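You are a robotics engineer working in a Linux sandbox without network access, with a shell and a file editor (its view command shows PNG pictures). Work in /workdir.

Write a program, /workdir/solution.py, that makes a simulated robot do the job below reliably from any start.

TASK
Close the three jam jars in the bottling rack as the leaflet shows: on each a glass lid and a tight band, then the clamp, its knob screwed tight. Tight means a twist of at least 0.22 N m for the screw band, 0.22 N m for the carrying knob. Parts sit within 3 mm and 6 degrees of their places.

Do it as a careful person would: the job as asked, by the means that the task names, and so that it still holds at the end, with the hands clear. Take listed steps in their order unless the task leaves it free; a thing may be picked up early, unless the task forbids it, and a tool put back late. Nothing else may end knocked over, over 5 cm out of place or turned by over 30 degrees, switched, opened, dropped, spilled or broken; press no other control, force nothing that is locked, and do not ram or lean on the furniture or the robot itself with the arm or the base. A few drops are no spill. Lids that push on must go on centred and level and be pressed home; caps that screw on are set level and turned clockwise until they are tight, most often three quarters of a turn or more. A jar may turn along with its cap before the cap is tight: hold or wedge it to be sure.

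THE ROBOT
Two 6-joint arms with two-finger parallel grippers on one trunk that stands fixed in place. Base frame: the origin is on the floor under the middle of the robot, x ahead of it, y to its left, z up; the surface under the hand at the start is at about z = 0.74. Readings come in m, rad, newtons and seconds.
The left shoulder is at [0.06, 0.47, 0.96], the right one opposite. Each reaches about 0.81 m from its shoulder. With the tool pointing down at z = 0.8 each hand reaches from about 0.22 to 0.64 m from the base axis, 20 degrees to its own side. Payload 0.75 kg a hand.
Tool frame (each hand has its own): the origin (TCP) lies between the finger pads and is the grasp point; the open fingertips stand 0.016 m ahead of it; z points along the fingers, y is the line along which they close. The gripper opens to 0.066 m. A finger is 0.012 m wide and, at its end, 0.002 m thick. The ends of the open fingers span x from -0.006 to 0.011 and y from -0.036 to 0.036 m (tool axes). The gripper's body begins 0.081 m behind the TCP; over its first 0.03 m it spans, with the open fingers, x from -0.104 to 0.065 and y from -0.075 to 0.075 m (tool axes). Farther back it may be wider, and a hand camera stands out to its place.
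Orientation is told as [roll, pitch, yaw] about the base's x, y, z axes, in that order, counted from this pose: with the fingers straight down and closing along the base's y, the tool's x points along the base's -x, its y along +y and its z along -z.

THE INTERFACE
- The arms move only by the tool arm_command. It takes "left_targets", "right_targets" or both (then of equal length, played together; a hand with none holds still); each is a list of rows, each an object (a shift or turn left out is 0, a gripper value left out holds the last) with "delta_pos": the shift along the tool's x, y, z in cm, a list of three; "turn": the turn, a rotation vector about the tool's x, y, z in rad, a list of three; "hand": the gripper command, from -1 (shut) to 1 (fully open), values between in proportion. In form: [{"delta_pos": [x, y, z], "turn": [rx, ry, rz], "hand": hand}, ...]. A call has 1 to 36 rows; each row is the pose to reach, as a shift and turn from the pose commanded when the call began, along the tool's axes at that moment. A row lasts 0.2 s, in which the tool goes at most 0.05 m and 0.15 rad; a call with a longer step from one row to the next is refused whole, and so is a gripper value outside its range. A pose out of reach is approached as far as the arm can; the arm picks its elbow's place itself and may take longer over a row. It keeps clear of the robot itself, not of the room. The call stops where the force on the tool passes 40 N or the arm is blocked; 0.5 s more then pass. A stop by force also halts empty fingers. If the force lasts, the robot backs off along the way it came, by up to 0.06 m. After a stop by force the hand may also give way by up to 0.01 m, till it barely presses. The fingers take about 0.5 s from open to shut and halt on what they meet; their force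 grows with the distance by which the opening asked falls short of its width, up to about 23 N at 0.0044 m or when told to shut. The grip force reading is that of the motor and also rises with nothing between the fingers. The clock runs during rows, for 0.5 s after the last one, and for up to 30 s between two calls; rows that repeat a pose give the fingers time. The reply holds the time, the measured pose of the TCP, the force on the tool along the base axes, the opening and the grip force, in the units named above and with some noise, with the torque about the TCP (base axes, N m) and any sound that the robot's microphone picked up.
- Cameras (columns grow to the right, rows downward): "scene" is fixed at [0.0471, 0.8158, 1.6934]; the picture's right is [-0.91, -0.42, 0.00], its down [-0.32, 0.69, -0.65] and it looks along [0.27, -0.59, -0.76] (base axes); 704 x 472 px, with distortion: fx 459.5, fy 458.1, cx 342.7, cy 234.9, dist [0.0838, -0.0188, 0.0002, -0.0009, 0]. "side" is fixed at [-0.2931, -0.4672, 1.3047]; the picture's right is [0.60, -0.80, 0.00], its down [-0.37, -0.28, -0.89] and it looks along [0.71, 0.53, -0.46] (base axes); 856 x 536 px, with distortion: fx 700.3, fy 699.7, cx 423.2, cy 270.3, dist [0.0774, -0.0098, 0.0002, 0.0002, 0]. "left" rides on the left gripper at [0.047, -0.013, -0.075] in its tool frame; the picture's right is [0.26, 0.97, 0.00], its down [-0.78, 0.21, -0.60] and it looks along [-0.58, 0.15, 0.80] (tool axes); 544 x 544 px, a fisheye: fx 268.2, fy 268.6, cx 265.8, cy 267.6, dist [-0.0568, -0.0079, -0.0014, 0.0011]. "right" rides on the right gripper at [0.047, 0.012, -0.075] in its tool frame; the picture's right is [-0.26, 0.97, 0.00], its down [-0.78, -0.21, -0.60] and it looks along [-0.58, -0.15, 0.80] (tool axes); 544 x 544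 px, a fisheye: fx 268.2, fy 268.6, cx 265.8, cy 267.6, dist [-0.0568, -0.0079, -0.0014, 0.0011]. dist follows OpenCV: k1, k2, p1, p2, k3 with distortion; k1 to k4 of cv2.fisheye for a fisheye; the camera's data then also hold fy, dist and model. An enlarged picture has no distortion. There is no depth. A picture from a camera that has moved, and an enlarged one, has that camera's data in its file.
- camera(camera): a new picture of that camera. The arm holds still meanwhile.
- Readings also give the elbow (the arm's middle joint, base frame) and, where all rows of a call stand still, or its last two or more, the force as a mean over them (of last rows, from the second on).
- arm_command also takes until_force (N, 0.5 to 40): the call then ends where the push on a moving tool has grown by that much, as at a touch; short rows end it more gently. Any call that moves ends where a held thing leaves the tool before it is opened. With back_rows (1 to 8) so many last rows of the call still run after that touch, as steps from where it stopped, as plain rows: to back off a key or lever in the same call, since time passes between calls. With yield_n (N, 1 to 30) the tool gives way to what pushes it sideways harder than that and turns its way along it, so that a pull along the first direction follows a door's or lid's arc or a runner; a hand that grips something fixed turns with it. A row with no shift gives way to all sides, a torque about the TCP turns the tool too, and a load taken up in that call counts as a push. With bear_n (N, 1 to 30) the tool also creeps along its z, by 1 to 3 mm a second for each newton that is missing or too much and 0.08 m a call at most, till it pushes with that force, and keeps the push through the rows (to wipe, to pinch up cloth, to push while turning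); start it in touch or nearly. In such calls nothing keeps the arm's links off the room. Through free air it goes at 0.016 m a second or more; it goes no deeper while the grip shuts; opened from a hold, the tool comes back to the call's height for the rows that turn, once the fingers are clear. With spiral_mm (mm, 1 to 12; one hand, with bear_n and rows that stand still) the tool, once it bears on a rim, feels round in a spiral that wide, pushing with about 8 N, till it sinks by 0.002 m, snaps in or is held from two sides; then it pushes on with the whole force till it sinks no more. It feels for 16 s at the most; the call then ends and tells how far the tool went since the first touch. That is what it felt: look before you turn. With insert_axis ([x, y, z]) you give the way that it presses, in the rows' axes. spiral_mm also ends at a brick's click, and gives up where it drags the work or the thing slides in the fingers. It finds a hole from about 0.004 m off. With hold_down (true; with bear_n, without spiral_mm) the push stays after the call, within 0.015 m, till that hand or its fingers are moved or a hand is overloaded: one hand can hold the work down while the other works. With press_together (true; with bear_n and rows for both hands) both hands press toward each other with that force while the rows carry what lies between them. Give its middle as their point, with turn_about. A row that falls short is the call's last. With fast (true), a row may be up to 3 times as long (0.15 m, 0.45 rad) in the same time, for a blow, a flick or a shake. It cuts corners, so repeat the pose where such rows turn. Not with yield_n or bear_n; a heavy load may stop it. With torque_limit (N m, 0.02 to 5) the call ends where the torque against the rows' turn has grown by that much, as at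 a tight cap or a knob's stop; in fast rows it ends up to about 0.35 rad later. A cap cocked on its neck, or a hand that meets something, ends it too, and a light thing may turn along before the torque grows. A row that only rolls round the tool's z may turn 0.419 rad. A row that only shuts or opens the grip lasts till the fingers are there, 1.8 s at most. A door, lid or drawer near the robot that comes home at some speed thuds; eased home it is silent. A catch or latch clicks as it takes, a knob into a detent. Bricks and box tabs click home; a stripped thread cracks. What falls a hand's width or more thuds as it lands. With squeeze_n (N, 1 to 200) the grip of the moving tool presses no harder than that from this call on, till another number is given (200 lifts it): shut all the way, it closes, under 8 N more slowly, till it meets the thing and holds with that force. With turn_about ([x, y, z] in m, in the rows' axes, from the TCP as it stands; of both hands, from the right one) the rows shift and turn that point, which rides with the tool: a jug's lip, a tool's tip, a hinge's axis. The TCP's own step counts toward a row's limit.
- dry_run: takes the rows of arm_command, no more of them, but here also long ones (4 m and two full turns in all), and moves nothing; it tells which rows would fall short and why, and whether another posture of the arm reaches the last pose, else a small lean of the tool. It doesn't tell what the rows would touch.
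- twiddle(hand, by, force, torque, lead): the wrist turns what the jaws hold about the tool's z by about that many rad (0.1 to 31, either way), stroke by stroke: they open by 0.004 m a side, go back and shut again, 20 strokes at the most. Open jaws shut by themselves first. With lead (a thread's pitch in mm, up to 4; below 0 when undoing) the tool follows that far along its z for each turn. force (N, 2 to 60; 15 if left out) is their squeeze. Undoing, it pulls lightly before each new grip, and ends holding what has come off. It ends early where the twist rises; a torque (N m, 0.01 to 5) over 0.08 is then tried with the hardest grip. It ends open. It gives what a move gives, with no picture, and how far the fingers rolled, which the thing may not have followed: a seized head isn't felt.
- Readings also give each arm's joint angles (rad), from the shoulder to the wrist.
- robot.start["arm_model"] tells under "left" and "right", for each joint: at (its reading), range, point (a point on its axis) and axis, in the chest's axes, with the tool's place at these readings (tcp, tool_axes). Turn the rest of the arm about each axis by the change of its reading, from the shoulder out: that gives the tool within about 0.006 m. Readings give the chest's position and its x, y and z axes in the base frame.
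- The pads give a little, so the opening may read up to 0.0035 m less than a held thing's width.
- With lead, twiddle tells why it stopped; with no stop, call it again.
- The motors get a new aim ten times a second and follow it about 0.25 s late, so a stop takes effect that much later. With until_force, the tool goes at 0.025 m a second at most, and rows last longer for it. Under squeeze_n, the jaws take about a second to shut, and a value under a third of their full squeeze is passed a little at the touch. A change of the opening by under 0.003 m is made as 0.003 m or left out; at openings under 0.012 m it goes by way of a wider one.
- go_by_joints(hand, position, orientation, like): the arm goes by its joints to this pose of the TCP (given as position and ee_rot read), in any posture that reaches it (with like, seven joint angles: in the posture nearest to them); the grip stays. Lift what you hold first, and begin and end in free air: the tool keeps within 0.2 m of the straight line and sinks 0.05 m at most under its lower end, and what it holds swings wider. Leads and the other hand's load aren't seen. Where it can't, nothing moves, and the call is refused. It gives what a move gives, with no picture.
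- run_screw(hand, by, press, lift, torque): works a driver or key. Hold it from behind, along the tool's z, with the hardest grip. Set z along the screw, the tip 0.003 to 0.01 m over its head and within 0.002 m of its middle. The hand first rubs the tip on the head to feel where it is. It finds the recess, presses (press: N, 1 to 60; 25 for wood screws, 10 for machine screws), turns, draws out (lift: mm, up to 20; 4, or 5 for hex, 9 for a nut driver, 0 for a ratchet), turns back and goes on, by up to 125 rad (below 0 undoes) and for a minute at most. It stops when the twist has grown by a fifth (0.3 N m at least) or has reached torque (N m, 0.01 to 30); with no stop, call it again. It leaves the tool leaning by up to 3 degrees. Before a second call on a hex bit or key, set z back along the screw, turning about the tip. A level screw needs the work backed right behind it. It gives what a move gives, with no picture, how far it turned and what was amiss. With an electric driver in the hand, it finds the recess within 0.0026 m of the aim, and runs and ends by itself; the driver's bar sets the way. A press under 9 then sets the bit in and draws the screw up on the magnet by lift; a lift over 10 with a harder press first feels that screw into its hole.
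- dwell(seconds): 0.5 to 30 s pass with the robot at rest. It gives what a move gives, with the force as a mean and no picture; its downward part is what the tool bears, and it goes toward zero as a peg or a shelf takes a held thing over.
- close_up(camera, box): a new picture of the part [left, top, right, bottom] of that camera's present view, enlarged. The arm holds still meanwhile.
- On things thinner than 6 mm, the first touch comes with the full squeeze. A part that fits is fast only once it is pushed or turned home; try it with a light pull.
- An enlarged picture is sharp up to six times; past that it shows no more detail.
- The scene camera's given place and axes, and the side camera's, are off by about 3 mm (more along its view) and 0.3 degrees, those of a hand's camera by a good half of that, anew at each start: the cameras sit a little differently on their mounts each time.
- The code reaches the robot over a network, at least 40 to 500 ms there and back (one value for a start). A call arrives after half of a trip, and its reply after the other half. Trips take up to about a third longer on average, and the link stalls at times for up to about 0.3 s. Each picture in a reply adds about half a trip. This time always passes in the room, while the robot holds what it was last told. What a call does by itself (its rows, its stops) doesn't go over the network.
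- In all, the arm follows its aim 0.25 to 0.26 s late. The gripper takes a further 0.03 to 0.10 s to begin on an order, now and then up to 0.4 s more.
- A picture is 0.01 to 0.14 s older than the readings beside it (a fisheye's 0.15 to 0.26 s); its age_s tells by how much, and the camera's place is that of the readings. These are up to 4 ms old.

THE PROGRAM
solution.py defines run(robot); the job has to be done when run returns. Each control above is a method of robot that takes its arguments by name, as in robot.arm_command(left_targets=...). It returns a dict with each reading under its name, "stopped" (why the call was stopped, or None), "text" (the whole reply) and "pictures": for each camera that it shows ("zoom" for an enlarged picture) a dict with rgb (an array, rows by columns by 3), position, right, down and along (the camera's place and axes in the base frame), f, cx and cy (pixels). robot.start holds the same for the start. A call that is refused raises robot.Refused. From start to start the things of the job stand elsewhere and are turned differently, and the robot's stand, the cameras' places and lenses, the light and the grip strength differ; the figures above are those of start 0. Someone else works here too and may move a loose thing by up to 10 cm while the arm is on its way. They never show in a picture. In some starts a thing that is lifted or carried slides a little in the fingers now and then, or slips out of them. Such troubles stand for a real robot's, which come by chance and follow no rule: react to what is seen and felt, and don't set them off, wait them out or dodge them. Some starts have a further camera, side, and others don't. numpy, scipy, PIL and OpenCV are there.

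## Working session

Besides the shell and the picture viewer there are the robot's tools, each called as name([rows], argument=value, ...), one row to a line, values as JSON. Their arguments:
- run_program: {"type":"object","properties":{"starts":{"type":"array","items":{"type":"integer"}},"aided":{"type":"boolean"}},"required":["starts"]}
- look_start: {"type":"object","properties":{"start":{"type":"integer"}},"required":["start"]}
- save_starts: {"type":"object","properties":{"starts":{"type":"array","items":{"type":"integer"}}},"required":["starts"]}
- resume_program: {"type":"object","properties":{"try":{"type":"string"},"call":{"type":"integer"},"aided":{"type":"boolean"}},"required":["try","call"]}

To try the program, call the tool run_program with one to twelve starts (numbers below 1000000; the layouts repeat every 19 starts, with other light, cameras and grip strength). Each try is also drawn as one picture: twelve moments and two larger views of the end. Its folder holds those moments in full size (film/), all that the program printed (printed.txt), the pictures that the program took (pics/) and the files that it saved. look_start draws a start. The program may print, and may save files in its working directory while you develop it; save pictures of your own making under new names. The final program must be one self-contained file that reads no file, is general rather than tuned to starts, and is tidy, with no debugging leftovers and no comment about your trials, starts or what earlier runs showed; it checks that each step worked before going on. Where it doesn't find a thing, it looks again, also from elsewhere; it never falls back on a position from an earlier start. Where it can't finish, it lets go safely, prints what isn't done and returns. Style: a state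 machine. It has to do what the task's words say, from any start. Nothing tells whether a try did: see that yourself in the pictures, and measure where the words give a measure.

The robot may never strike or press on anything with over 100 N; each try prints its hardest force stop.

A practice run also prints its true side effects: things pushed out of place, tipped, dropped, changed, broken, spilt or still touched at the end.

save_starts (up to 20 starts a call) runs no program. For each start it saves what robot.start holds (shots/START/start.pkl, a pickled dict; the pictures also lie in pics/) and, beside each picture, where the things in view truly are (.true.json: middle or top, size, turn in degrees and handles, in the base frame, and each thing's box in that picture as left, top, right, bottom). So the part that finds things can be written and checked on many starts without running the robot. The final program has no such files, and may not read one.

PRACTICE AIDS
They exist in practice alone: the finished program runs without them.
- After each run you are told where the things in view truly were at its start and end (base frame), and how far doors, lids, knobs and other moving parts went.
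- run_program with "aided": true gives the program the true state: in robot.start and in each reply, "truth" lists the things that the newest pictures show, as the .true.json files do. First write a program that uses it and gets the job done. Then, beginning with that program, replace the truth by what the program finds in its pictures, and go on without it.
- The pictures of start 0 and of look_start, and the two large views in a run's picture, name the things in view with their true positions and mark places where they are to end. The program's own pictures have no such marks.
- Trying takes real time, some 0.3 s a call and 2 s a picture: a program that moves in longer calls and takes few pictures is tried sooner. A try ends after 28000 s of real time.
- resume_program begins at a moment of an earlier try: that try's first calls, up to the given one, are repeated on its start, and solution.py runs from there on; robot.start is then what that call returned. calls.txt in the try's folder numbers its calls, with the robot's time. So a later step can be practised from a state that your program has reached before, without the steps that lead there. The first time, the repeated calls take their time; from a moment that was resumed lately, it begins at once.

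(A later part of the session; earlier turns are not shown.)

```bash
cd /workdir; ls; wc -l src/*; grep "DROP\|GIVEN UP\|SETBACK\|CRASH" runs/020_*/notes.txt | cut -c1-220
```

```text
backup
build.py
dev
mont.py
pics
runs
shots
solution.py
src
start0
t.py
tmp
  160 src/a_geometry.py
  249 src/b_shapes.py
  189 src/c_vision.py
   69 src/d_kinematics.py
   97 src/e_arm.py
   98 src/f_calibration.py
  124 src/g_hand.py
  135 src/h_finding.py
  214 src/i_planning.py
  535 src/j_job.py
 1870 total
runs/020_start381/notes.txt:DROP jar from (566 54 951) rack (0.0) -> {(590, 103, 777): 90}
runs/020_start381/notes.txt:!!! SETBACK the jar has slipped out of the fingers
runs/020_start381/notes.txt:!!! SETBACK the jar sits badly
runs/020_start381/notes.txt:!!! SETBACK the jar is not where it was
runs/020_start381/notes.txt:DROP jar from (471 219 961) rack (-0.7) -> {(469, 220, 789): 0}
runs/020_start381/notes.txt:!!! SETBACK the jar has slipped out of the fingers
runs/020_start381/notes.txt:DROP jar from (480 -25 961) rack (-0.4) -> {(461, -68, 806): 59}
runs/020_start381/notes.txt:!!! SETBACK the jar has slipped out of the fingers
runs/020_start381/notes.txt:!!! SETBACK the jar sits badly
runs/020_start381/notes.txt:!!! SETBACK the jar is not where it was
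runs/020_start381/notes.txt:!!! SETBACK a jar is not to be seen
runs/020_start381/notes.txt:!!! SETBACK a jar is not to be seen
runs/020_start381/notes.txt:!!! SETBACK the jar is not where it was
runs/020_start381/notes.txt:GIVEN UP jar
runs/020_start381/notes.txt:DROP lid from (459 55 932) rack (-3.8) -> {(460, 54, 840): 16}
runs/020_start381/notes.txt:!!! SETBACK the lid has slipped out of the fingers
runs/020_start381/notes.txt:!!! SETBACK a lid is not to be seen
runs/020_start381/notes.txt:DROP lid from (494 99 932) rack (-1.0) -> {(460, 54, 840): 16, (435, 123, 759): 0}
runs/020_start381/notes.txt:!!! SETBACK the lid has slipped out of the fingers
runs/020_start381/notes.txt:DROP band from (445 -144 936) rack (-0.0) -> {(445, -144, 762): 0}
runs/020_start381/notes.txt:!!! SETBACK the band has slipped out of the fingers
runs/020_start381/notes.txt:!!! SETBACK a band is not to be seen
runs/020_start381/notes.txt:!!! SETBACK the rack is not where it was
runs/020_start381/notes.txt:!!! SETBACK it found no way there; nothing moved
runs/020_start381/notes.txt:!!! SETBACK it found no way there; nothing moved
runs/020_start381/notes.txt:!!! SETBACK it found no way there; nothing moved
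runs/020_start381/notes.txt:!!! SETBACK the rack is not where it was
runs/020_start381/notes.txt:!!! SETBACK the rack is not where it was
runs/020_start381/notes.txt:!!! SETBACK it found no way there; nothing moved
runs/020_start381/notes.txt:!!! SETBACK it found no way there; nothing moved
runs/020_start381/notes.txt:!!! SETBACK it found no way there; nothing moved
runs/020_start381/notes.txt:!!! SETBACK it found no way there; nothing moved
runs/020_start381/notes.txt:!!! SETBACK the right arm is held up
runs/020_start381/notes.txt:DROP band from (332 -165 935) rack (0.7) -> {(445, -144, 762): 0, (332, -166, 750): 0}
runs/020_start381/notes.txt:!!! SETBACK the band has slipped out of the fingers
runs/020_start381/notes.txt:!!! SETBACK the rack is not where it was
runs/020_start381/notes.txt:!!! SETBACK the fingers do not get down to the band
runs/020_start381/notes.txt:CRASH Traceback (most recent call last):
runs/020_start383/notes.txt:DROP jar from (626 402 909) rack (100) -> {(618, 403, 789): 0}
runs/020_start383/notes.txt:!!! SETBACK the jar has slipped out of the fingers
runs/020_start383/notes.txt:!!! SETBACK the jar is not where it was
runs/020_start383/notes.txt:DROP jar from (620 200 823) rack (99) -> {(617, 202, 789): 0}
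runs/020_start383/notes.txt:!!! SETBACK the jar has slipped out of the fingers
runs/020_start383/notes.txt:DROP jar from (486 165 966) rack (100) -> {(483, 169, 821): 0}
runs/020_start383/notes.txt:!!! SETBACK the jar has slipped out of the fingers
runs/020_start383/notes.txt:!!! SETBACK the jar sits badly
runs/020_start383/notes.txt:DROP lid from (437 404 940) rack (100) -> {(434, 404, 759): 0}
runs/020_start383/notes.txt:!!! SETBACK the lid has slipped out of the fingers
runs/020_start383/notes.txt:DROP lid from (465 366 938) rack (99) -> {(463, 365, 759): 0}
runs/020_start383/notes.txt:!!! SETBACK the lid has slipped out of the fingers
runs/020_start383/notes.txt:DROP lid from (461 171 934) rack (99) -> {(454, 167, 843): 0}
runs/020_start383/notes.txt:!!! SETBACK the lid has slipped out of the fingers
runs/020_start383/notes.txt:!!! SETBACK the lid sits badly
runs/020_start383/notes.txt:DROP band from (505 55 933) rack (100) -> {(528, -34, 762): 0}
runs/020_start383/notes.txt:!!! SETBACK the band has slipped out of the fingers
runs/020_start383/notes.txt:!!! SETBACK the band sits badly
runs/020_start383/notes.txt:!!! SETBACK the band is not where it was
runs/020_start383/notes.txt:DROP band from (415 -150 943) rack (100) -> {(520, -84, 778): 88}
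runs/020_start383/notes.txt:!!! SETBACK the band has slipped out of the fingers
runs/020_start383/notes.txt:!!! SETBACK a band is not to be seen
runs/020_start383/notes.txt:!!! SETBACK a band is not to be seen
runs/020_start383/notes.txt:!!! SETBACK a band is not to be seen
runs/020_start383/notes.txt:!!! SETBACK a band is not to be seen
runs/020_start383/notes.txt:!!! SETBACK a band is not to be seen
runs/020_start383/notes.txt:GIVEN UP band
runs/020_start383/notes.txt:DROP clamp from (308 -0.8 871) rack (100) -> {(309, 0, 748): 0}
runs/020_start383/notes.txt:!!! SETBACK the clamp has slipped out of the fingers
runs/020_start383/notes.txt:DROP clamp from (308 0.9 916) rack (100) -> {(308, 0, 748): 0}
runs/020_start383/notes.txt:!!! SETBACK the clamp has slipped out of the fingers
runs/020_start383/notes.txt:DROP knob from (305 -0.5 943) rack (100) -> {(305, -1, 757): 0}
runs/020_start383/notes.txt:!!! SETBACK the knob has slipped out of the fingers
runs/020_start383/notes.txt:DROP knob from (364 26 942) rack (100) -> {(332, 93, 757): 180}
runs/020_start383/notes.txt:!!! SETBACK the knob has slipped out of the fingers
runs/020_start383/notes.txt:!!! SETBACK the fingers have missed the knob
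runs/020_start383/notes.txt:!!! SETBACK the knob is not where it was
runs/020_start383/notes.txt:!!! SETBACK the fingers have missed the knob
runs/020_start383/notes.txt:CRASH Traceback (most recent call last):
runs/020_start384/notes.txt:DROP jar from (570 43 953) rack (-0.1) -> {(589, 92, 780): 102}
runs/020_start384/notes.txt:!!! SETBACK the jar has slipped out of the fingers
runs/020_start384/notes.txt:!!! SETBACK the jar is not on its seat
runs/020_start384/notes.txt:!!! SETBACK the jar does not go down on its seat
runs/020_start384/notes.txt:!!! SETBACK the jar does not go down on its seat
runs/020_start384/notes.txt:DROP jar from (526 238 960) rack (0.1) -> {(525, 239, 789): 0}
runs/020_start384/notes.txt:!!! SETBACK the jar has slipped out of the fingers
runs/020_start384/notes.txt:!!! SETBACK the jar is not where it was
runs/020_start384/notes.txt:DROP jar from (467 60 958) rack (-0.9) -> {(466, 24, 809): 90}
runs/020_start384/notes.txt:!!! SETBACK the jar has slipped out of the fingers
runs/020_start384/notes.txt:!!! SETBACK the jar is not on its seat
runs/020_start384/notes.txt:!!! SETBACK no hand can get at the jar
runs/020_start384/notes.txt:!!! SETBACK the jar is not where it was
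runs/020_start384/notes.txt:!!! SETBACK a jar is not to be seen
runs/020_start384/notes.txt:GIVEN UP jar
runs/020_start384/notes.txt:DROP lid from (416 143 899) rack (-1.9) -> {(415, 142, 759): 0}
runs/020_start384/notes.txt:!!! SETBACK the lid has slipped out of the fingers
runs/020_start384/notes.txt:!!! SETBACK a lid is not to be seen
runs/020_start384/notes.txt:DROP lid from (440 -47 929) rack (-1.4) -> {(415, 142, 759): 0, (378, -32, 756): 151}
runs/020_start384/notes.txt:!!! SETBACK the lid has slipped out of the fingers
runs/020_start384/notes.txt:!!! SETBACK the lid sits badly
runs/020_start384/notes.txt:!!! SETBACK the lid is not where it was
runs/020_start384/notes.txt:!!! SETBACK the lid does not go down on its seat
runs/020_start384/notes.txt:!!! SETBACK the lid does not go down on its seat
runs/020_start384/notes.txt:!!! SETBACK the lid does not go down on its seat
runs/020_start384/notes.txt:!!! SETBACK the lid does not go down on its seat
runs/020_start384/notes.txt:!!! SETBACK the lid does not go down on its seat
runs/020_start384/notes.txt:!!! SETBACK the lid does not go down on its seat
runs/020_start384/notes.txt:!!! SETBACK the lid does not go down on its seat
runs/020_start384/notes.txt:!!! SETBACK the lid does not go down on its seat
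runs/020_start384/notes.txt:!!! SETBACK the lid does not go down on its seat
runs/020_start384/notes.txt:!!! SETBACK the lid does not go down on its seat
runs/020_start384/notes.txt:!!! SETBACK the lid does not go down on its seat
runs/020_start384/notes.txt:!!! SETBACK the lid does not go down on its seat
runs/020_start384/notes.txt:!!! SETBACK the lid does not go down on its seat
runs/020_start384/notes.txt:!!! SETBACK the lid does not go down on its seat
runs/020_start384/notes.txt:!!! SETBACK the lid does not go down on its seat
runs/020_start384/notes.txt:!!! SETBACK the lid does not go down on its seat
runs/020_start384/notes.txt:!!! SETBACK the lid does not go down on its seat
runs/020_start384/notes.txt:!!! SETBACK the lid does not go down on its seat
runs/020_start384/notes.txt:CRASH Traceback (most recent call last):
runs/020_start390/notes.txt:DROP jar from (325 133 901) rack (-50) -> {(303, 34, 765): 90}
runs/020_start390/notes.txt:!!! SETBACK the jar has slipped out of the fingers
runs/020_start390/notes.txt:DROP jar from (311 -96 923) rack (-50) -> {(349, 89, 765): 90}
runs/020_start390/notes.txt:!!! SETBACK the jar has slipped out of the fingers
runs/020_start390/notes.txt:!!! SETBACK the rack is not where it was
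runs/020_start390/notes.txt:!!! SETBACK the jar lies otherwise than it seemed
runs/020_start390/notes.txt:DROP jar from (368 1.1 961) rack (-51) -> {(294, 1, 765): 90}
runs/020_start390/notes.txt:!!! SETBACK the jar has slipped out of the fingers
runs/020_start390/notes.txt:DROP lid from (484 -29 939) rack (-50) -> {(528, -1, 769): 0}
runs/020_start390/notes.txt:!!! SETBACK the lid has slipped out of the fingers
runs/020_start390/notes.txt:!!! SETBACK a lid is not to be seen
runs/020_start390/notes.txt:DROP lid from (449 -99 931) rack (-50) -> {(451, -99, 843): 0, (528, -1, 769): 0}
runs/020_start390/notes.txt:!!! SETBACK the lid has slipped out of the fingers
runs/020_start390/notes.txt:!!! SETBACK the lid sits badly
runs/020_start390/notes.txt:!!! SETBACK a lid is not to be seen
runs/020_start390/notes.txt:!!! SETBACK a lid is not to be seen
runs/020_start390/notes.txt:!!! SETBACK a lid is not to be seen
runs/020_start390/notes.txt:!!! SETBACK a lid is not to be seen
runs/020_start390/notes.txt:GIVEN UP lid
runs/020_start390/notes.txt:DROP band from (514 -123 935) rack (-49) -> {(517, -125, 782): 26}
runs/020_start390/notes.txt:!!! SETBACK the band has slipped out of the fingers
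runs/020_start390/notes.txt:!!! SETBACK a band is not to be seen
runs/020_start390/notes.txt:DROP band from (462 -103 934) rack (-50) -> {(517, -125, 782): 26, (464, -104, 842): 0}
runs/020_start390/notes.txt:!!! SETBACK the band has slipped out of the fingers
runs/020_start390/notes.txt:CRASH Traceback (most recent call last):
runs/020_start397/notes.txt:DROP jar from (566 135 961) rack (100) -> {(626, 174, 777): 90}
runs/020_start397/notes.txt:!!! SETBACK the jar has slipped out of the fingers
runs/020_start397/notes.txt:!!! SETBACK the jar sits badly
runs/020_start397/notes.txt:!!! SETBACK the jar is not where it was
runs/020_start397/notes.txt:DROP jar from (668 233 903) rack (100) -> {(742, 271, 765): 90}
runs/020_start397/notes.txt:!!! SETBACK the jar has slipped out of the fingers
runs/020_start397/notes.txt:!!! SETBACK no hand can get at the jar
runs/020_start397/notes.txt:!!! SETBACK no hand can get at the jar
runs/020_start397/notes.txt:!!! SETBACK no hand can get at the jar
runs/020_start397/notes.txt:GIVEN UP jar
runs/020_start397/notes.txt:DROP lid from (463 284 933) rack (100) -> {(490, 241, 759): 0}
runs/020_start397/notes.txt:!!! SETBACK the lid has slipped out of the fingers
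runs/020_start397/notes.txt:!!! SETBACK a lid is not to be seen
runs/020_start397/notes.txt:DROP lid from (486 235 936) rack (100) -> {(446, 200, 767): 40, (492, 244, 759): 0}
runs/020_start397/notes.txt:!!! SETBACK the lid has slipped out of the fingers
runs/020_start397/notes.txt:!!! SETBACK the lid sits badly
runs/020_start397/notes.txt:!!! SETBACK the lid has turned in the fingers
runs/020_start397/notes.txt:!!! SETBACK the lid does not go down on its seat
runs/020_start397/notes.txt:!!! SETBACK the lid has turned in the fingers
runs/020_start397/notes.txt:!!! SETBACK the left arm is held up
runs/020_start397/notes.txt:!!! SETBACK the left arm is held up
runs/020_start397/notes.txt:!!! SETBACK the lid is not where it was
runs/020_start397/notes.txt:DROP band from (511 52 936) rack (100) -> {(569, 23, 769): 160}
runs/020_start397/notes.txt:!!! SETBACK the band has slipped out of the fingers
runs/020_start397/notes.txt:!!! SETBACK the band sits badly
runs/020_start397/notes.txt:!!! SETBACK the rack is not where it was
runs/020_start397/notes.txt:!!! SETBACK the rack is not in sight
runs/020_start397/notes.txt:!!! SETBACK the rack is not in sight
runs/020_start397/notes.txt:!!! SETBACK the rack is not in sight
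runs/020_start397/notes.txt:!!! SETBACK the rack is not in sight
runs/020_start397/notes.txt:!!! SETBACK the rack is not in sight
runs/020_start397/notes.txt:!!! SETBACK the rack is not in sight
runs/020_start397/notes.txt:!!! SETBACK the rack is not in sight
runs/020_start397/notes.txt:CRASH Traceback (most recent call last):
runs/020_start398/notes.txt:DROP jar from (308 -0.6 881) rack (-51) -> {(308, 0, 777): 0}
runs/020_start398/notes.txt:!!! SETBACK the jar has slipped out of the fingers
runs/020_start398/notes.txt:!!! SETBACK the jar sits badly
runs/020_start398/notes.txt:!!! SETBACK the jar is not where it was
runs/020_start398/notes.txt:DROP jar from (354 240 944) rack (-51) -> {(363, 478, 25): 90}
runs/020_start398/notes.txt:!!! SETBACK the jar has slipped out of the fingers
runs/020_start398/notes.txt:!!! SETBACK a jar is not to be seen
runs/020_start398/notes.txt:!!! SETBACK a jar is not to be seen
runs/020_start398/notes.txt:!!! SETBACK a jar is not to be seen
runs/020_start398/notes.txt:!!! SETBACK a jar is not to be seen
runs/020_start398/notes.txt:!!! SETBACK a jar is not to be seen
runs/020_start398/notes.txt:GIVEN UP jar
runs/020_start398/notes.txt:DROP lid from (358 96 906) rack (-54) -> {(359, 96, 747): 0}
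runs/020_start398/notes.txt:!!! SETBACK the lid has slipped out of the fingers
runs/020_start398/notes.txt:!!! SETBACK a lid is not to be seen
runs/020_start398/notes.txt:!!! SETBACK the lid has slipped out of the fingers
runs/020_start398/notes.txt:!!! SETBACK the lid has slipped out of the fingers
runs/020_start398/notes.txt:!!! SETBACK the fingers have missed the lid
runs/020_start398/notes.txt:GIVEN UP lid
runs/020_start398/notes.txt:DROP lid from (549 93 940) rack (-50) -> {(474, 113, 759): 180, (331, 152, 747): 180, (317, 7, 747): 0}
runs/020_start398/notes.txt:!!! SETBACK the lid has slipped out of the fingers
runs/020_start398/notes.txt:!!! SETBACK the lid does not go down on its seat
runs/020_start398/notes.txt:!!! SETBACK the lid does not go down on its seat
runs/020_start398/notes.txt:!!! SETBACK the lid does not go down on its seat
runs/020_start398/notes.txt:!!! SETBACK the lid does not go down on its seat
runs/020_start398/notes.txt:!!! SETBACK the lid does not go down on its seat
runs/020_start398/notes.txt:!!! SETBACK the lid does not go down on its seat
runs/020_start398/notes.txt:!!! SETBACK the lid does not go down on its seat
runs/020_start398/notes.txt:!!! SETBACK the lid does not go down on its seat
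runs/020_start398/notes.txt:!!! SETBACK the lid does not go down on its seat
runs/020_start398/notes.txt:!!! SETBACK the lid does not go down on its seat
runs/020_start398/notes.txt:!!! SETBACK the lid does not go down on its seat
runs/020_start398/notes.txt:!!! SETBACK the lid does not go down on its seat
runs/020_start398/notes.txt:!!! SETBACK the lid does not go down on its seat
runs/020_start398/notes.txt:!!! SETBACK the lid does not go down on its seat
runs/020_start398/notes.txt:!!! SETBACK the lid does not go down on its seat
runs/020_start398/notes.txt:!!! SETBACK the lid does not go down on its seat
runs/020_start398/notes.txt:!!! SETBACK the lid does not go down on its seat
runs/020_start398/notes.txt:!!! SETBACK the lid does not go down on its seat
runs/020_start398/notes.txt:CRASH Traceback (most recent call last):
```

```bash
cd /workdir; cat src/j_job.py
```

```text
# ---------------------------------------------------------------- what is known about the table

class Seat:
    """Where a part belongs, in the rack's frame: over a centre, at one height when set down and another when tight."""

    def __init__(self, shape, centre, height, tight_height=None):
        self.shape = shape
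        self.T = pose(p=np.r_[centre, height] * MM)
        self.tight_height = tight_height and tight_height * MM
        self.vacate()

    def vacate(self):
        self.part, self.turned, self.tight = None, 0, False

    @property
    def done(self):
        return self.part is not None and (self.tight or self.tight_height is None)

    def turn_to(self, height):
        """The turn, in rad, that screws the part down to a height."""
        return 2 * np.pi * (self.T[2, 3] - max(height, self.tight_height)) / self.shape.pitch

    @property
    def turn_left(self):
        return self.turn_to(self.tight_height) - self.turned

    def screw(self, angle):
        self.turned += angle
        self.part.T = nudged(self.part.T, -angle * np.array([0, 0, self.shape.pitch / (2 * np.pi), 0, 0, 1]))


class Bench:
    """The board, the rack, its seats in the leaflet's order, and the parts that still lie about."""

    def __init__(self, calibration):
        self.marks = calibration.marks
        sockets = sorted(SOCKETS, key=lambda centre: -self.rack.T[0, :2] @ centre)
        self.seats = [Seat(shape, centre, *heights)
                      for shape, *heights in ((JAR, 10), (LID, 78.3), (BAND, 80, 74.8)) for centre in sockets]
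        self.seats += [Seat(CLAMP, (0, 0), 95.5), Seat(KNOB, (0, 0), 119, 111.5)]
        self.loose, self.failed_tools = [], []

    @property
    def board(self):
        return self.marks[BOARD]

    @property
    def rack(self):
        return self.marks[RACK]

    def seated(self, seat):
        return seat.part.moved(self.rack.T)

    def mounted(self):
        """The parts that are in place for good, in the rack's frame."""
        return [seat.part for seat in self.seats if seat.done]

    def unmounted(self):
        return [self.seated(seat) for seat in self.seats if seat.part and not seat.done] + self.loose

    def things(self):
        return [self.rack] + [part.moved(self.rack.T) for part in self.mounted()] + self.unmounted()

    def beside(self, point):
        """The rack, and all parts but those right at, over or under a point."""
        return [thing for thing in self.things()
                if thing.shape is RACK or np.linalg.norm((thing.middle - point)[:2]) > 12 * MM]

    def terrain(self, point, without=None):
        return Terrain(self.board, [thing for thing in self.beside(point) if thing is not without], self.failed_tools)

    def missing(self, shape):
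        return (sum(seat.shape is shape and not seat.part for seat in self.seats)
                - sum(thing.shape is shape for thing in self.loose))

    def find(self, shape, views):
        if self.missing(shape):
            self.loose += find_parts(shape, self.missing(shape), views, self.board, self.things())

    def measure(self, view, thing, shift, turn, spin, R=None):
        """The thing where the view shows it, or None; it may be off by about so many millimetres and degrees."""
        own = thing.T[:3, :3]
        basis = np.vstack([freedom(np.multiply(shift, MM), np.multiply(turn, DEG) * np.array([1, 1, R is not None]),
                                   own if R is None else R),
                           freedom(0, [0, 0, spin * DEG * bool(thing.shape.period)], own)])
        fit = search([view], [thing], basis, thing.middle, self.beside(thing.middle))
        note('  measure n%d q%.2f x%.1f' % (fit.count, fit.quality, fit.x @ fit.x), fit.x @ basis, fit.found)  # dev
        record('measure', shape=thing.shape.name, T=fit.found.T, T0=thing.T)  # dev
        return fit.found if fit.found.merit > thing.shape.enough else None

    def route(self, hands, seat):
        """The loose part that is easiest to bring to a seat, and the first transfer on its way."""
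        parts = [thing for thing in self.loose if thing.shape is seat.shape]
        best, T = (np.inf, None, parts[0]), self.rack.T @ seat.T
        for leeway, changes, part in itertools.product(range(2), range(3), parts):
            if best[0] > changes * (CHANGE_COST + 0.4) + 100 * leeway:
                source = Place(seat.shape, part.T, self.terrain(part.middle), leeway=leeway)
                goal = Place(seat.shape, T, self.terrain(T[:3, 3], part), seat.shape.turns, is_seat=True)
                options = [(*route, part) for route in routes(hands, source, goal, self.board, changes)]
                best = min([best, *options], key=lambda option: option[0])
        note(' route', best[2], best[0], *([best[1].text, best[1].target.T[:3, 3]] if best[1] else []))  # dev
        return best[2], best[1]


# ---------------------------------------------------------------- the job

class State(enum.Enum):
    LOCATE = enum.auto()
    SURVEY = enum.auto()
    CHOOSE = enum.auto()
    SEARCH = enum.auto()
    APPROACH = enum.auto()
    GRASP = enum.auto()
    CARRY = enum.auto()
    ALIGN = enum.auto()
    LOWER = enum.auto()
    INSPECT = enum.auto()
    ENGAGE = enum.auto()
    TWIST = enum.auto()
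    VERIFY = enum.auto()
    RECOVER = enum.auto()
    FINISH = enum.auto()
    END = enum.auto()


class Job:
    """The state machine: each state is the method of that name, which returns the next state.

    seat: the step in hand; aim: the tool pose that is being tried; last_seen: about where a part is that
    the bench has no track of; tries: the setbacks since the last choice.
    """
    MOST_CHOICES, MOST_TRIES = 70, 9

    def __init__(self, robot):
        self.robot = robot
        self.calibration = Calibration()
        self.hands = [Hand(robot, side, self.calibration) for side in ('right', 'left')]
        self.hand = self.hands[0]
        self.bench, self.lookouts = None, {}
        self.seat = self.part = self.transfer = self.aim = self.stroke = self.last_seen = None
        self.located = self.surveyed = False
        self.choices = self.tries = 0

    def run(self):
        state = State.LOCATE
        while state is not State.END:
            note(state.name, 't=%.0f' % self.robot.clock, '#%d' % self.robot.n)  # dev
            self.robot.checkpoint(self, state)  # dev
            try:
                state = getattr(self, state.name.lower())()
            except (Setback, self.robot.Refused) as trouble:
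                print(f'{state.name.lower()}: {trouble}')
                note('!!! SETBACK', trouble)  # dev
                self.tries += 1
                state = State.RECOVER if self.tries < self.MOST_TRIES else State.END
        undone = [seat.shape.name for seat in self.bench.seats if not seat.done] if self.bench else ['everything']
        print('not done: ' + ', '.join(undone) if undone else 'the jars are closed and clamped')

    def use(self, hand):
        for other in self.hands:
            if other is not hand and not other.parked:
                other.park()
        self.hand = hand

    def look(self, *cover):
        """A picture from the hand in use; the rack must be in it wherever it is expected."""
        for _ in range(2):
            view = self.hand.look(self.bench.mounted(), [*self.bench.unmounted(), *cover])
            if not view.lacks_rack:
                return view
            self.calibration.loosen(1)
        self.located = False
        raise Setback('the rack is not where it was')

    def look_around(self, hand, centre, radius, count):
        """Pictures of a region, each from a new place."""
        self.use(hand)
        interest, views = self.lookouts[hand].interest(centre, radius), []
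        for _ in range(count):
            hand.travel(self.lookouts[hand].next_pose(interest), FULL_OPENING)
            views.append(self.look())
        return views

    def views_of(self, point, *cover):
        """Yields a picture from where the hand is and, if more are asked for, pictures of a point from other places."""
        yield self.look(*cover)
        for _ in range(3):
            yield from self.look_around(self.hand, point, 0.05, 1)

    def check_hold(self):
        """Makes sure that the part is still in the fingers; returns whether it can be seen how it sits there."""
        hand, measure = self.hand, self.bench.measure
        hand.check_grip()
        view = self.look()
        held, R = hand.held.moved(hand.tool), hand.tool[:3, :3]
        seen = measure(view, held, [2, 1, 2], [2, 4, 2], 1, R)
        if not seen or seen.merit < 0.88 * held.merit:
            pivot = apply(held.T, UP * self.transfer.grip.height)
            guesses = [held.turned(rot(R[:, 1] * angle * DEG), pivot) for angle in range(-48, 49, 16)]
            other = clearest(measure(view, guess, [4, 1, 4], [4, 9, 4], 10, R) for guess in guesses)
            if not seen or other and other.merit / seen.merit > 1.03 + 0.5 * np.linalg.norm(gap(seen.T, other.T)[3:]):
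                seen = other
        if seen:
            hand.held = seen.moved(inv(hand.tool))
        return bool(seen)

    def release(self):
        """Opens the fingers gently and draws them up."""
        hand = self.hand
        hand.grip(hand.arm.opening + 6 * MM)
        hand.held = None
        hand.grip(hand.arm.opening + 8 * MM)
        hand.move(raised(hand.tool, 20 * MM), 7 * MM)
        hand.move(raised(hand.tool, 25 * MM), 12 * MM)

    def locate(self):
        """Finds the board and the rack in the fixed cameras, moving the arms about till they are out of the way."""
        cameras = [name for name in ('scene', 'side') if name in self.robot.start['pictures']]
        mounted, yaw = (self.bench.mounted(), heading(self.bench.rack.T[:, 0])) if self.bench else ([], 0)
        finds = []
        for outward in (45, -20, 12):
            if not any(rack.merit > 1.3 * RACK.enough for _, rack in finds):
                for hand in self.hands:
                    hand.park(outward * DEG)
                for name in cameras:
                    finds += find_rack(View(self.robot.camera(camera=name)['pictures'][name]), mounted, yaw)
        if not finds:
            raise Setback('the rack is not in sight')
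        self.calibration.place(*max(finds, key=lambda find: sum(thing.merit for thing in find)))
        note(*self.calibration.marks.values())  # dev
        self.bench, self.located = self.bench or Bench(self.calibration), True
        return State.CARRY if self.hand.held else State.CHOOSE if self.surveyed else State.SURVEY

    def survey(self):
        """Lets each hand take its bearings on the rack, and finds the loose parts."""
        views = []
        for hand in self.hands:
            self.lookouts[hand] = Lookout(hand, self.bench.board)
            side = self.bench.board.middle + [0, np.sign(hand.chain.shoulder[1]) * 0.24, 0]
            views += self.look_around(hand, self.bench.rack.middle, 0.15, 3)[1:]
            views += self.look_around(hand, side, 0.27, 5)
            self.bench.board.T = slide_board(views, self.bench.board, self.bench.rack).T
            note(self.bench.board, self.bench.rack)  # dev
        for shape in (JAR, BAND, CLAMP, KNOB, LID):
            self.bench.find(shape, views)
        self.surveyed = True
        return State.CHOOSE

    def choose(self):
        """Takes up the next step of the leaflet, and picks the part and the grasp for it."""
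        self.seat = seat = next((seat for seat in self.bench.seats if not seat.done), None)
        self.choices += 1
        if seat is None or self.choices > self.MOST_CHOICES:
            return State.FINISH
        self.tries, self.aim, self.stroke = 0, None, None
        if seat.part:
            return State.ENGAGE
        if self.last_seen is not None or not any(thing.shape is seat.shape for thing in self.bench.loose):
            return State.SEARCH
        self.part, self.transfer = self.bench.route(self.hands, seat)
        if not self.transfer:
            self.lose_track()
            raise Setback(f'no hand can get at the {seat.shape.name}')
        return State.APPROACH

    def lose_track(self):
        self.last_seen = self.part.middle
        self.bench.loose.remove(self.part)

    def keep_track(self, part):
        self.last_seen = None
        self.bench.loose.append(part)

    def search(self):
        """Looks for a missing part, first about where it was last seen, then all over the table."""
        shape, views = self.seat.shape, []
        regions = [] if self.last_seen is None else [(self.last_seen, 0.13, 3)]
        regions += [(self.bench.board.middle + [0, y, 0], 0.27, 5) for y in (0.2, -0.2)]
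        self.last_seen, missing = None, self.bench.missing(shape)
        for centre, radius, count in regions:
            hand = min(self.hands, key=lambda hand: np.linalg.norm(hand.chain.shoulder - centre))
            views += self.look_around(hand, centre, radius, count)
            self.bench.find(shape, views)
            if self.bench.missing(shape) < missing:
                return State.CHOOSE
        raise Setback(f'a {shape.name} is not to be seen')

    def approach(self):
        """Goes over the part and looks whether it still lies there."""
        hand, grasp, part = self.transfer.hand, self.transfer.grasp, self.part
        self.use(hand)
        self.aim = part.T @ grasp
        hand.travel(raised(self.aim, part.over(self.aim) + 25 * MM), self.transfer.grip.opening)
        seen = self.bench.measure(self.look(), part, 2.5, 4, 4)
        self.lose_track()
        if not seen:
            self.aim = None
            raise Setback(f'the {part.shape.name} is not where it was')
        self.part = seen = seen.levelled(5 * DEG)
        change = gap(self.aim, seen.T @ grasp)
        if np.linalg.norm(change[3:]) > 8 * DEG:
            self.keep_track(seen)
            raise Setback(f'the {part.shape.name} lies otherwise than it seemed')
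        self.aim = seen.T @ grasp if hand.slack(seen.T @ grasp) > -0.03 else shifted(self.aim, change[:3])
        return State.GRASP

    def grasp(self):
        """Lowers the open fingers around the part, shuts them and lifts it."""
        hand, grip, tool, name = self.hand, self.transfer.grip, self.aim, self.part.shape.name
        way_out, clear = unit(UP - tool[:3, 1] * tool[2, 1]), self.part.over(tool) + 4 * MM
        hand.move(shifted(tool, way_out * (clear + 10 * MM)), learn=0.6)
        hand.move(shifted(tool, way_out * clear), learn=0.6)
        hand.settle(shifted(tool, way_out * clear), TIPS, 2, 3)
        hand.move(raised(tool, MM))
        note('  down', apply(hand.tool, TIPS) - apply(tool, TIPS), hand.arm.force * MM)  # dev
        hand.settle(tool, TIPS, 1.3, 1.5)
        if np.linalg.norm(apply(hand.tool, TIPS) - apply(tool, TIPS)) > 4 * MM:
            raise Setback(f'the fingers do not get down to the {name}')
        hand.grip(0)
        note('  shut', hand.arm.opening / MM, apply(hand.tool, TIPS) - apply(tool, TIPS), self.part)  # dev
        if not -11 * MM < hand.arm.opening - grip.width < 2 * MM:
            raise Setback(f'the fingers have missed the {name}')
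        hand.held, hand.held_width = self.part.moved(inv(hand.tool)), hand.arm.opening
        hand.held.T[1, 3] -= apply(hand.held.T, UP * grip.height)[1]
        hand.move(raised(hand.tool, 30 * MM), 10 * MM)
        self.aim = None
        self.check_hold()
        return State.CARRY

    def tool_at(self, height):
        """The tool's pose when the part that it holds is so high over where it is to go."""
        return raised(self.bench.rack.T @ self.transfer.landing, height) @ inv(self.hand.held.T)

    def offset(self, height=0):
        """How far the foot of the held part is from being so high over where it is to go."""
        return ((self.hand.tool - self.tool_at(height)) @ self.hand.held.T)[:3, 3]

    def carry(self):
        """Carries the part over its place or, if it cannot be put there as it is held, over free ground."""
        hand, transfer = self.hand, self.transfer
        cost, T = transfer.target.best_turn(hand, transfer.grip.opening)
        if cost == np.inf or self.tries > 2:
            terrain = Terrain(self.bench.board, self.bench.things(), self.bench.failed_tools)
            stations = sum(way_stations(hand.held.shape, self.bench.board, terrain), [])
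            transfer.target = min(stations, key=lambda station: station.best_turn(hand, transfer.grip.opening)[0])
            cost, T = transfer.target.best_turn(hand, transfer.grip.opening)
        note('  place cost', cost, T[:3, 3])  # dev
        transfer.landing = inv(self.bench.rack.T) @ T
        self.aim = self.tool_at(0)
        hand.travel(hand.aloft(self.aim))
        seen = self.check_hold()
        if np.linalg.norm(gap(self.aim, self.tool_at(0))[3:]) > 8 * DEG or transfer.target.is_seat and not seen:
            raise Setback(f'the {hand.held.shape.name} has turned in the fingers')
        return State.ALIGN

    def align(self):
        """Lines the part up by sight, just over its place."""
        hand, target = self.hand, self.transfer.target
        hand.move(self.tool_at(target.entry + 24 * MM), 20 * MM)
        hand.move(self.tool_at(target.entry + 14 * MM), learn=0.6)
        self.check_hold()
        hand.move(self.tool_at(target.entry + 5 * MM), learn=0.6)
        for _ in range(3 * target.is_seat):
            hand.settle(self.tool_at(target.entry + 5 * MM), hand.held.T[:3, 3], 0.7, 3)
            self.check_hold()
            note('  hover', self.offset())  # dev
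            if np.linalg.norm(self.offset()[:2]) < MM:
                break
        return State.LOWER

    def lower(self):
        """Sets the part down, trying first whether a deep seat takes it in, and lets go."""
        hand, target, shape = self.hand, self.transfer.target, self.hand.held.shape
        for height in [target.entry - 9 * MM] * (target.entry > 0.02) + [shape.slides * target.is_seat]:
            hand.move(self.tool_at(height), 4 * MM)
            note('  down', self.offset(height), hand.arm.force * MM)  # dev
            if self.offset(height)[2] > 1.2 * MM:
                hand.move(self.tool_at(height - min(self.offset(height)[2], 4 * MM)), 2 * MM)
            self.calibration.loosen(0.1 * target.is_seat)
            self.check_hold()
            note('  down', self.offset(height), hand.arm.force * MM)  # dev
            if self.offset(height)[2] > 4 * MM and target.is_seat:
                raise Setback(f'the {shape.name} does not go down on its seat')
        part = hand.held.moved(hand.tool).levelled(30 * DEG)
        self.release()
        self.aim, self.last_seen = None, part.middle
        if target.is_seat:
            return State.INSPECT
        part.T[2, 3] = (target.falls_to or target).T[2, 3]
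        self.keep_track(part)
        return State.CHOOSE

    def inspect(self):
        """Sees whether the part that has just left the fingers sits on its seat."""
        seat, shape, measure = self.seat, self.seat.shape, self.bench.measure
        expected = Thing(shape, self.bench.rack.T @ self.transfer.landing)
        for view in self.views_of(expected.middle, expected):
            expected.T = self.bench.rack.T @ self.transfer.landing
            seen = measure(view, expected, 2, 3, 5) or clearest(
                measure(view, expected.moved(pose(p=UP * height)), 6, 12, 15) for height in (4 * MM, shape.entry))
            if seen:
                break
        else:
            raise Setback(f'the {shape.name} is not on its seat')
        off = gap(expected.T, seen.T)
        note('  seated', off[:3], tilt(seen.T) / DEG, off[5] / DEG)  # dev
        if np.linalg.norm(off[:3]) > 4 * MM or tilt(seen.T) > 7 * DEG or (shape is CLAMP and abs(off[5]) > 3.5 * DEG):
            self.keep_track(seen)
            raise Setback(f'the {shape.name} sits badly')
        seat.part, self.last_seen = Thing(shape, self.transfer.landing), None
        return State.CHOOSE

    def sight(self, most_views=1):
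        """Sees where the part that is being screwed down is now; returns its height in the rack, or None."""
        seat, bench = self.seat, self.bench
        self.calibration.loosen(0.2)
        for view in itertools.islice(self.views_of(bench.seated(seat).middle), most_views):
            seen = bench.measure(view, bench.seated(seat), [1.2, 1.2, 2], 2, 14)
            if seen:
                T = inv(bench.rack.T) @ seen.T
                seat.part.T = nudged(seat.part.T, gap(seat.part.T, T) * [0.6, 0.6, 0.6, 0, 0, 0.6])
                return T[2, 3]
        return None

    def wrench(self, spin, height=0):
        """The tool's pose around the part that is being screwed down."""
        return raised(self.stroke.tool(self.bench.seated(self.seat), spin), height)

    def engage(self):
        """Puts the open fingers around a band or the knob."""
        part = self.bench.seated(self.seat)
        self.stroke = stroke = Stroke(self.hands, part, self.bench.terrain(part.middle))
        if not stroke.worth:
            raise Setback(f'no hand can turn the {part.shape.name}')
        hand = stroke.hand
        note(' stroke', hand.side, stroke.lean / DEG, *((np.array([stroke.start, stroke.end]) - heading(hand.chain.shoulder - part.middle)) / DEG))  # dev
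        self.use(hand)
        self.aim = self.wrench(stroke.end)
        hand.travel(self.wrench(stroke.end, 30 * MM), stroke.opening)
        self.sight()
        hand.move(self.wrench(stroke.end, 17 * MM), learn=0.6)
        hand.settle(self.wrench(stroke.end, 17 * MM), TIPS, 1.5, 3)
        hand.move(self.wrench(stroke.end))
        return State.TWIST

    def sweep(self, end, **options):
        """Swings the hand round the part to a heading; clockwise, it takes the part along and sinks with the thread."""
        hand, start = self.hand, self.stroke.spin
        pitch = self.seat.shape.pitch * (end < start)
        spins = np.linspace(start, end, int(abs(end - start) / (7 * DEG)) + 2)[1:]
        tools = [self.wrench(spin, (spin - start) / (2 * np.pi) * pitch) for spin in spins]
        if not hand.arm.follow([hand.chain.joints(hand.reading_for(tool)) for tool in tools], **options):
            end += wrap(heading(hand.tool[:, 0]) - end)
            self.stroke.stops += 1
        self.stroke.spin = end
        if pitch:
            self.seat.screw(start - end)
        if hand.arm.hindered or self.stroke.stops > 12:
            raise Setback(f'the {hand.side} arm is held up')

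    def twist(self):
        """One stroke: swings back, grips, and turns clockwise till the stroke ends or the part resists."""
        hand, seat, stroke = self.hand, self.seat, self.stroke
        while stroke.spin < stroke.start:
            self.sweep(stroke.start, learn=0.3)
        if stroke.count % 3 == 0:
            self.sight()
        stroke.count += 1
        hand.settle(self.wrench(stroke.spin), TIPS, 1.6, 2.5)
        hand.grip(0)
        resistance, wary = 0, stroke.twist > 0.15
        while resistance < 3 and stroke.spin > stroke.end + DEG:
            if abs(hand.arm.opening + 1.5 * MM - stroke.grip.width) > 3.5 * MM:
                raise Setback(f'the fingers do not sit on the {seat.shape.name}')
            step = 5 * DEG if wary else max(seat.turn_left - 70 * DEG, 14 * DEG)
            self.sweep(max(stroke.spin - step, stroke.end))
            stroke.feel(hand.arm.moment[2])
            resistance = resistance + sum(stroke.twist > TIGHT_TWIST * np.array([1, 1.5, 2.3])) if stroke.twist > 0.08 else 0
            wary |= stroke.twist > 0.15
            note('  turn %d: %.0f w%.1f Mz %.2f %.2f lag %.1f' % (stroke.count, seat.turned / DEG, hand.arm.opening / MM, hand.arm.moment[2], stroke.twist, wrap(heading(hand.tool[:, 0]) - stroke.spin) / DEG), hand.arm.force * MM, apply(hand.tool, TIPS) - apply(self.wrench(stroke.spin), TIPS), self.bench.seated(seat))  # dev
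        hand.grip(stroke.opening)
        stroke.resisted = stroke.resisted + resistance // 3 if resistance >= 3 else 0
        return State.VERIFY if stroke.resisted >= 2 or seat.turn_left < -3 * np.pi else State.TWIST

    def verify(self):
        """Sees how far the part has run down its thread; it is tight if it is all the way down and has resisted."""
        seat, resisted = self.seat, self.stroke.resisted > 0
        self.hand.move(raised(self.hand.tool, 25 * MM), 7 * MM)
        height = self.sight(4) or resisted and seat.part.T[2, 3]
        note('  height', height and (height - seat.tight_height) / MM)  # dev
        if not height:
            self.last_seen = self.bench.seated(seat).middle
            seat.vacate()
            raise Setback(f'the {seat.shape.name} is no longer on its seat')
        if height > seat.T[2, 3] - 1.5 * MM and (resisted or seat.turn_left < 0):
            self.keep_track(self.bench.seated(seat))
            seat.vacate()
            raise Setback(f'the {seat.shape.name} has not caught its thread')
        seat.turned = min(seat.turned, seat.turn_to(height - 2 * MM))
        seat.tight = resisted and height < seat.tight_height + 2.5 * MM
        return State.CHOOSE

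    def recover(self):
        """After a setback: goes on with what the hand holds, or frees it and goes on from what is known."""
        hand, over_seat = self.hand, False
        if self.aim is not None:
            self.bench.failed_tools.append(self.aim)
        self.aim = None
        self.calibration.loosen(0.4)
        if hand.held and (hand.has_dropped or self.tries > 5):
            self.last_seen, hand.held = hand.held.moved(hand.tool).middle, None
            target = self.transfer.target
            over_seat = target.is_seat and np.linalg.norm((self.last_seen - target.T[:3, 3])[:2]) < 0.03
        if not hand.held and not hand.parked:
            self.release()
        if not self.located:
            return State.LOCATE
        if hand.held:
            return State.CARRY
        if over_seat:
            return State.INSPECT
        if self.stroke and self.stroke.count and self.seat.part:
            return State.VERIFY
        return State.CHOOSE if self.surveyed else State.SURVEY

    def finish(self):
        for hand in self.hands:
            hand.park()
        return State.END


def run(robot):
    Job(robot).run()
```

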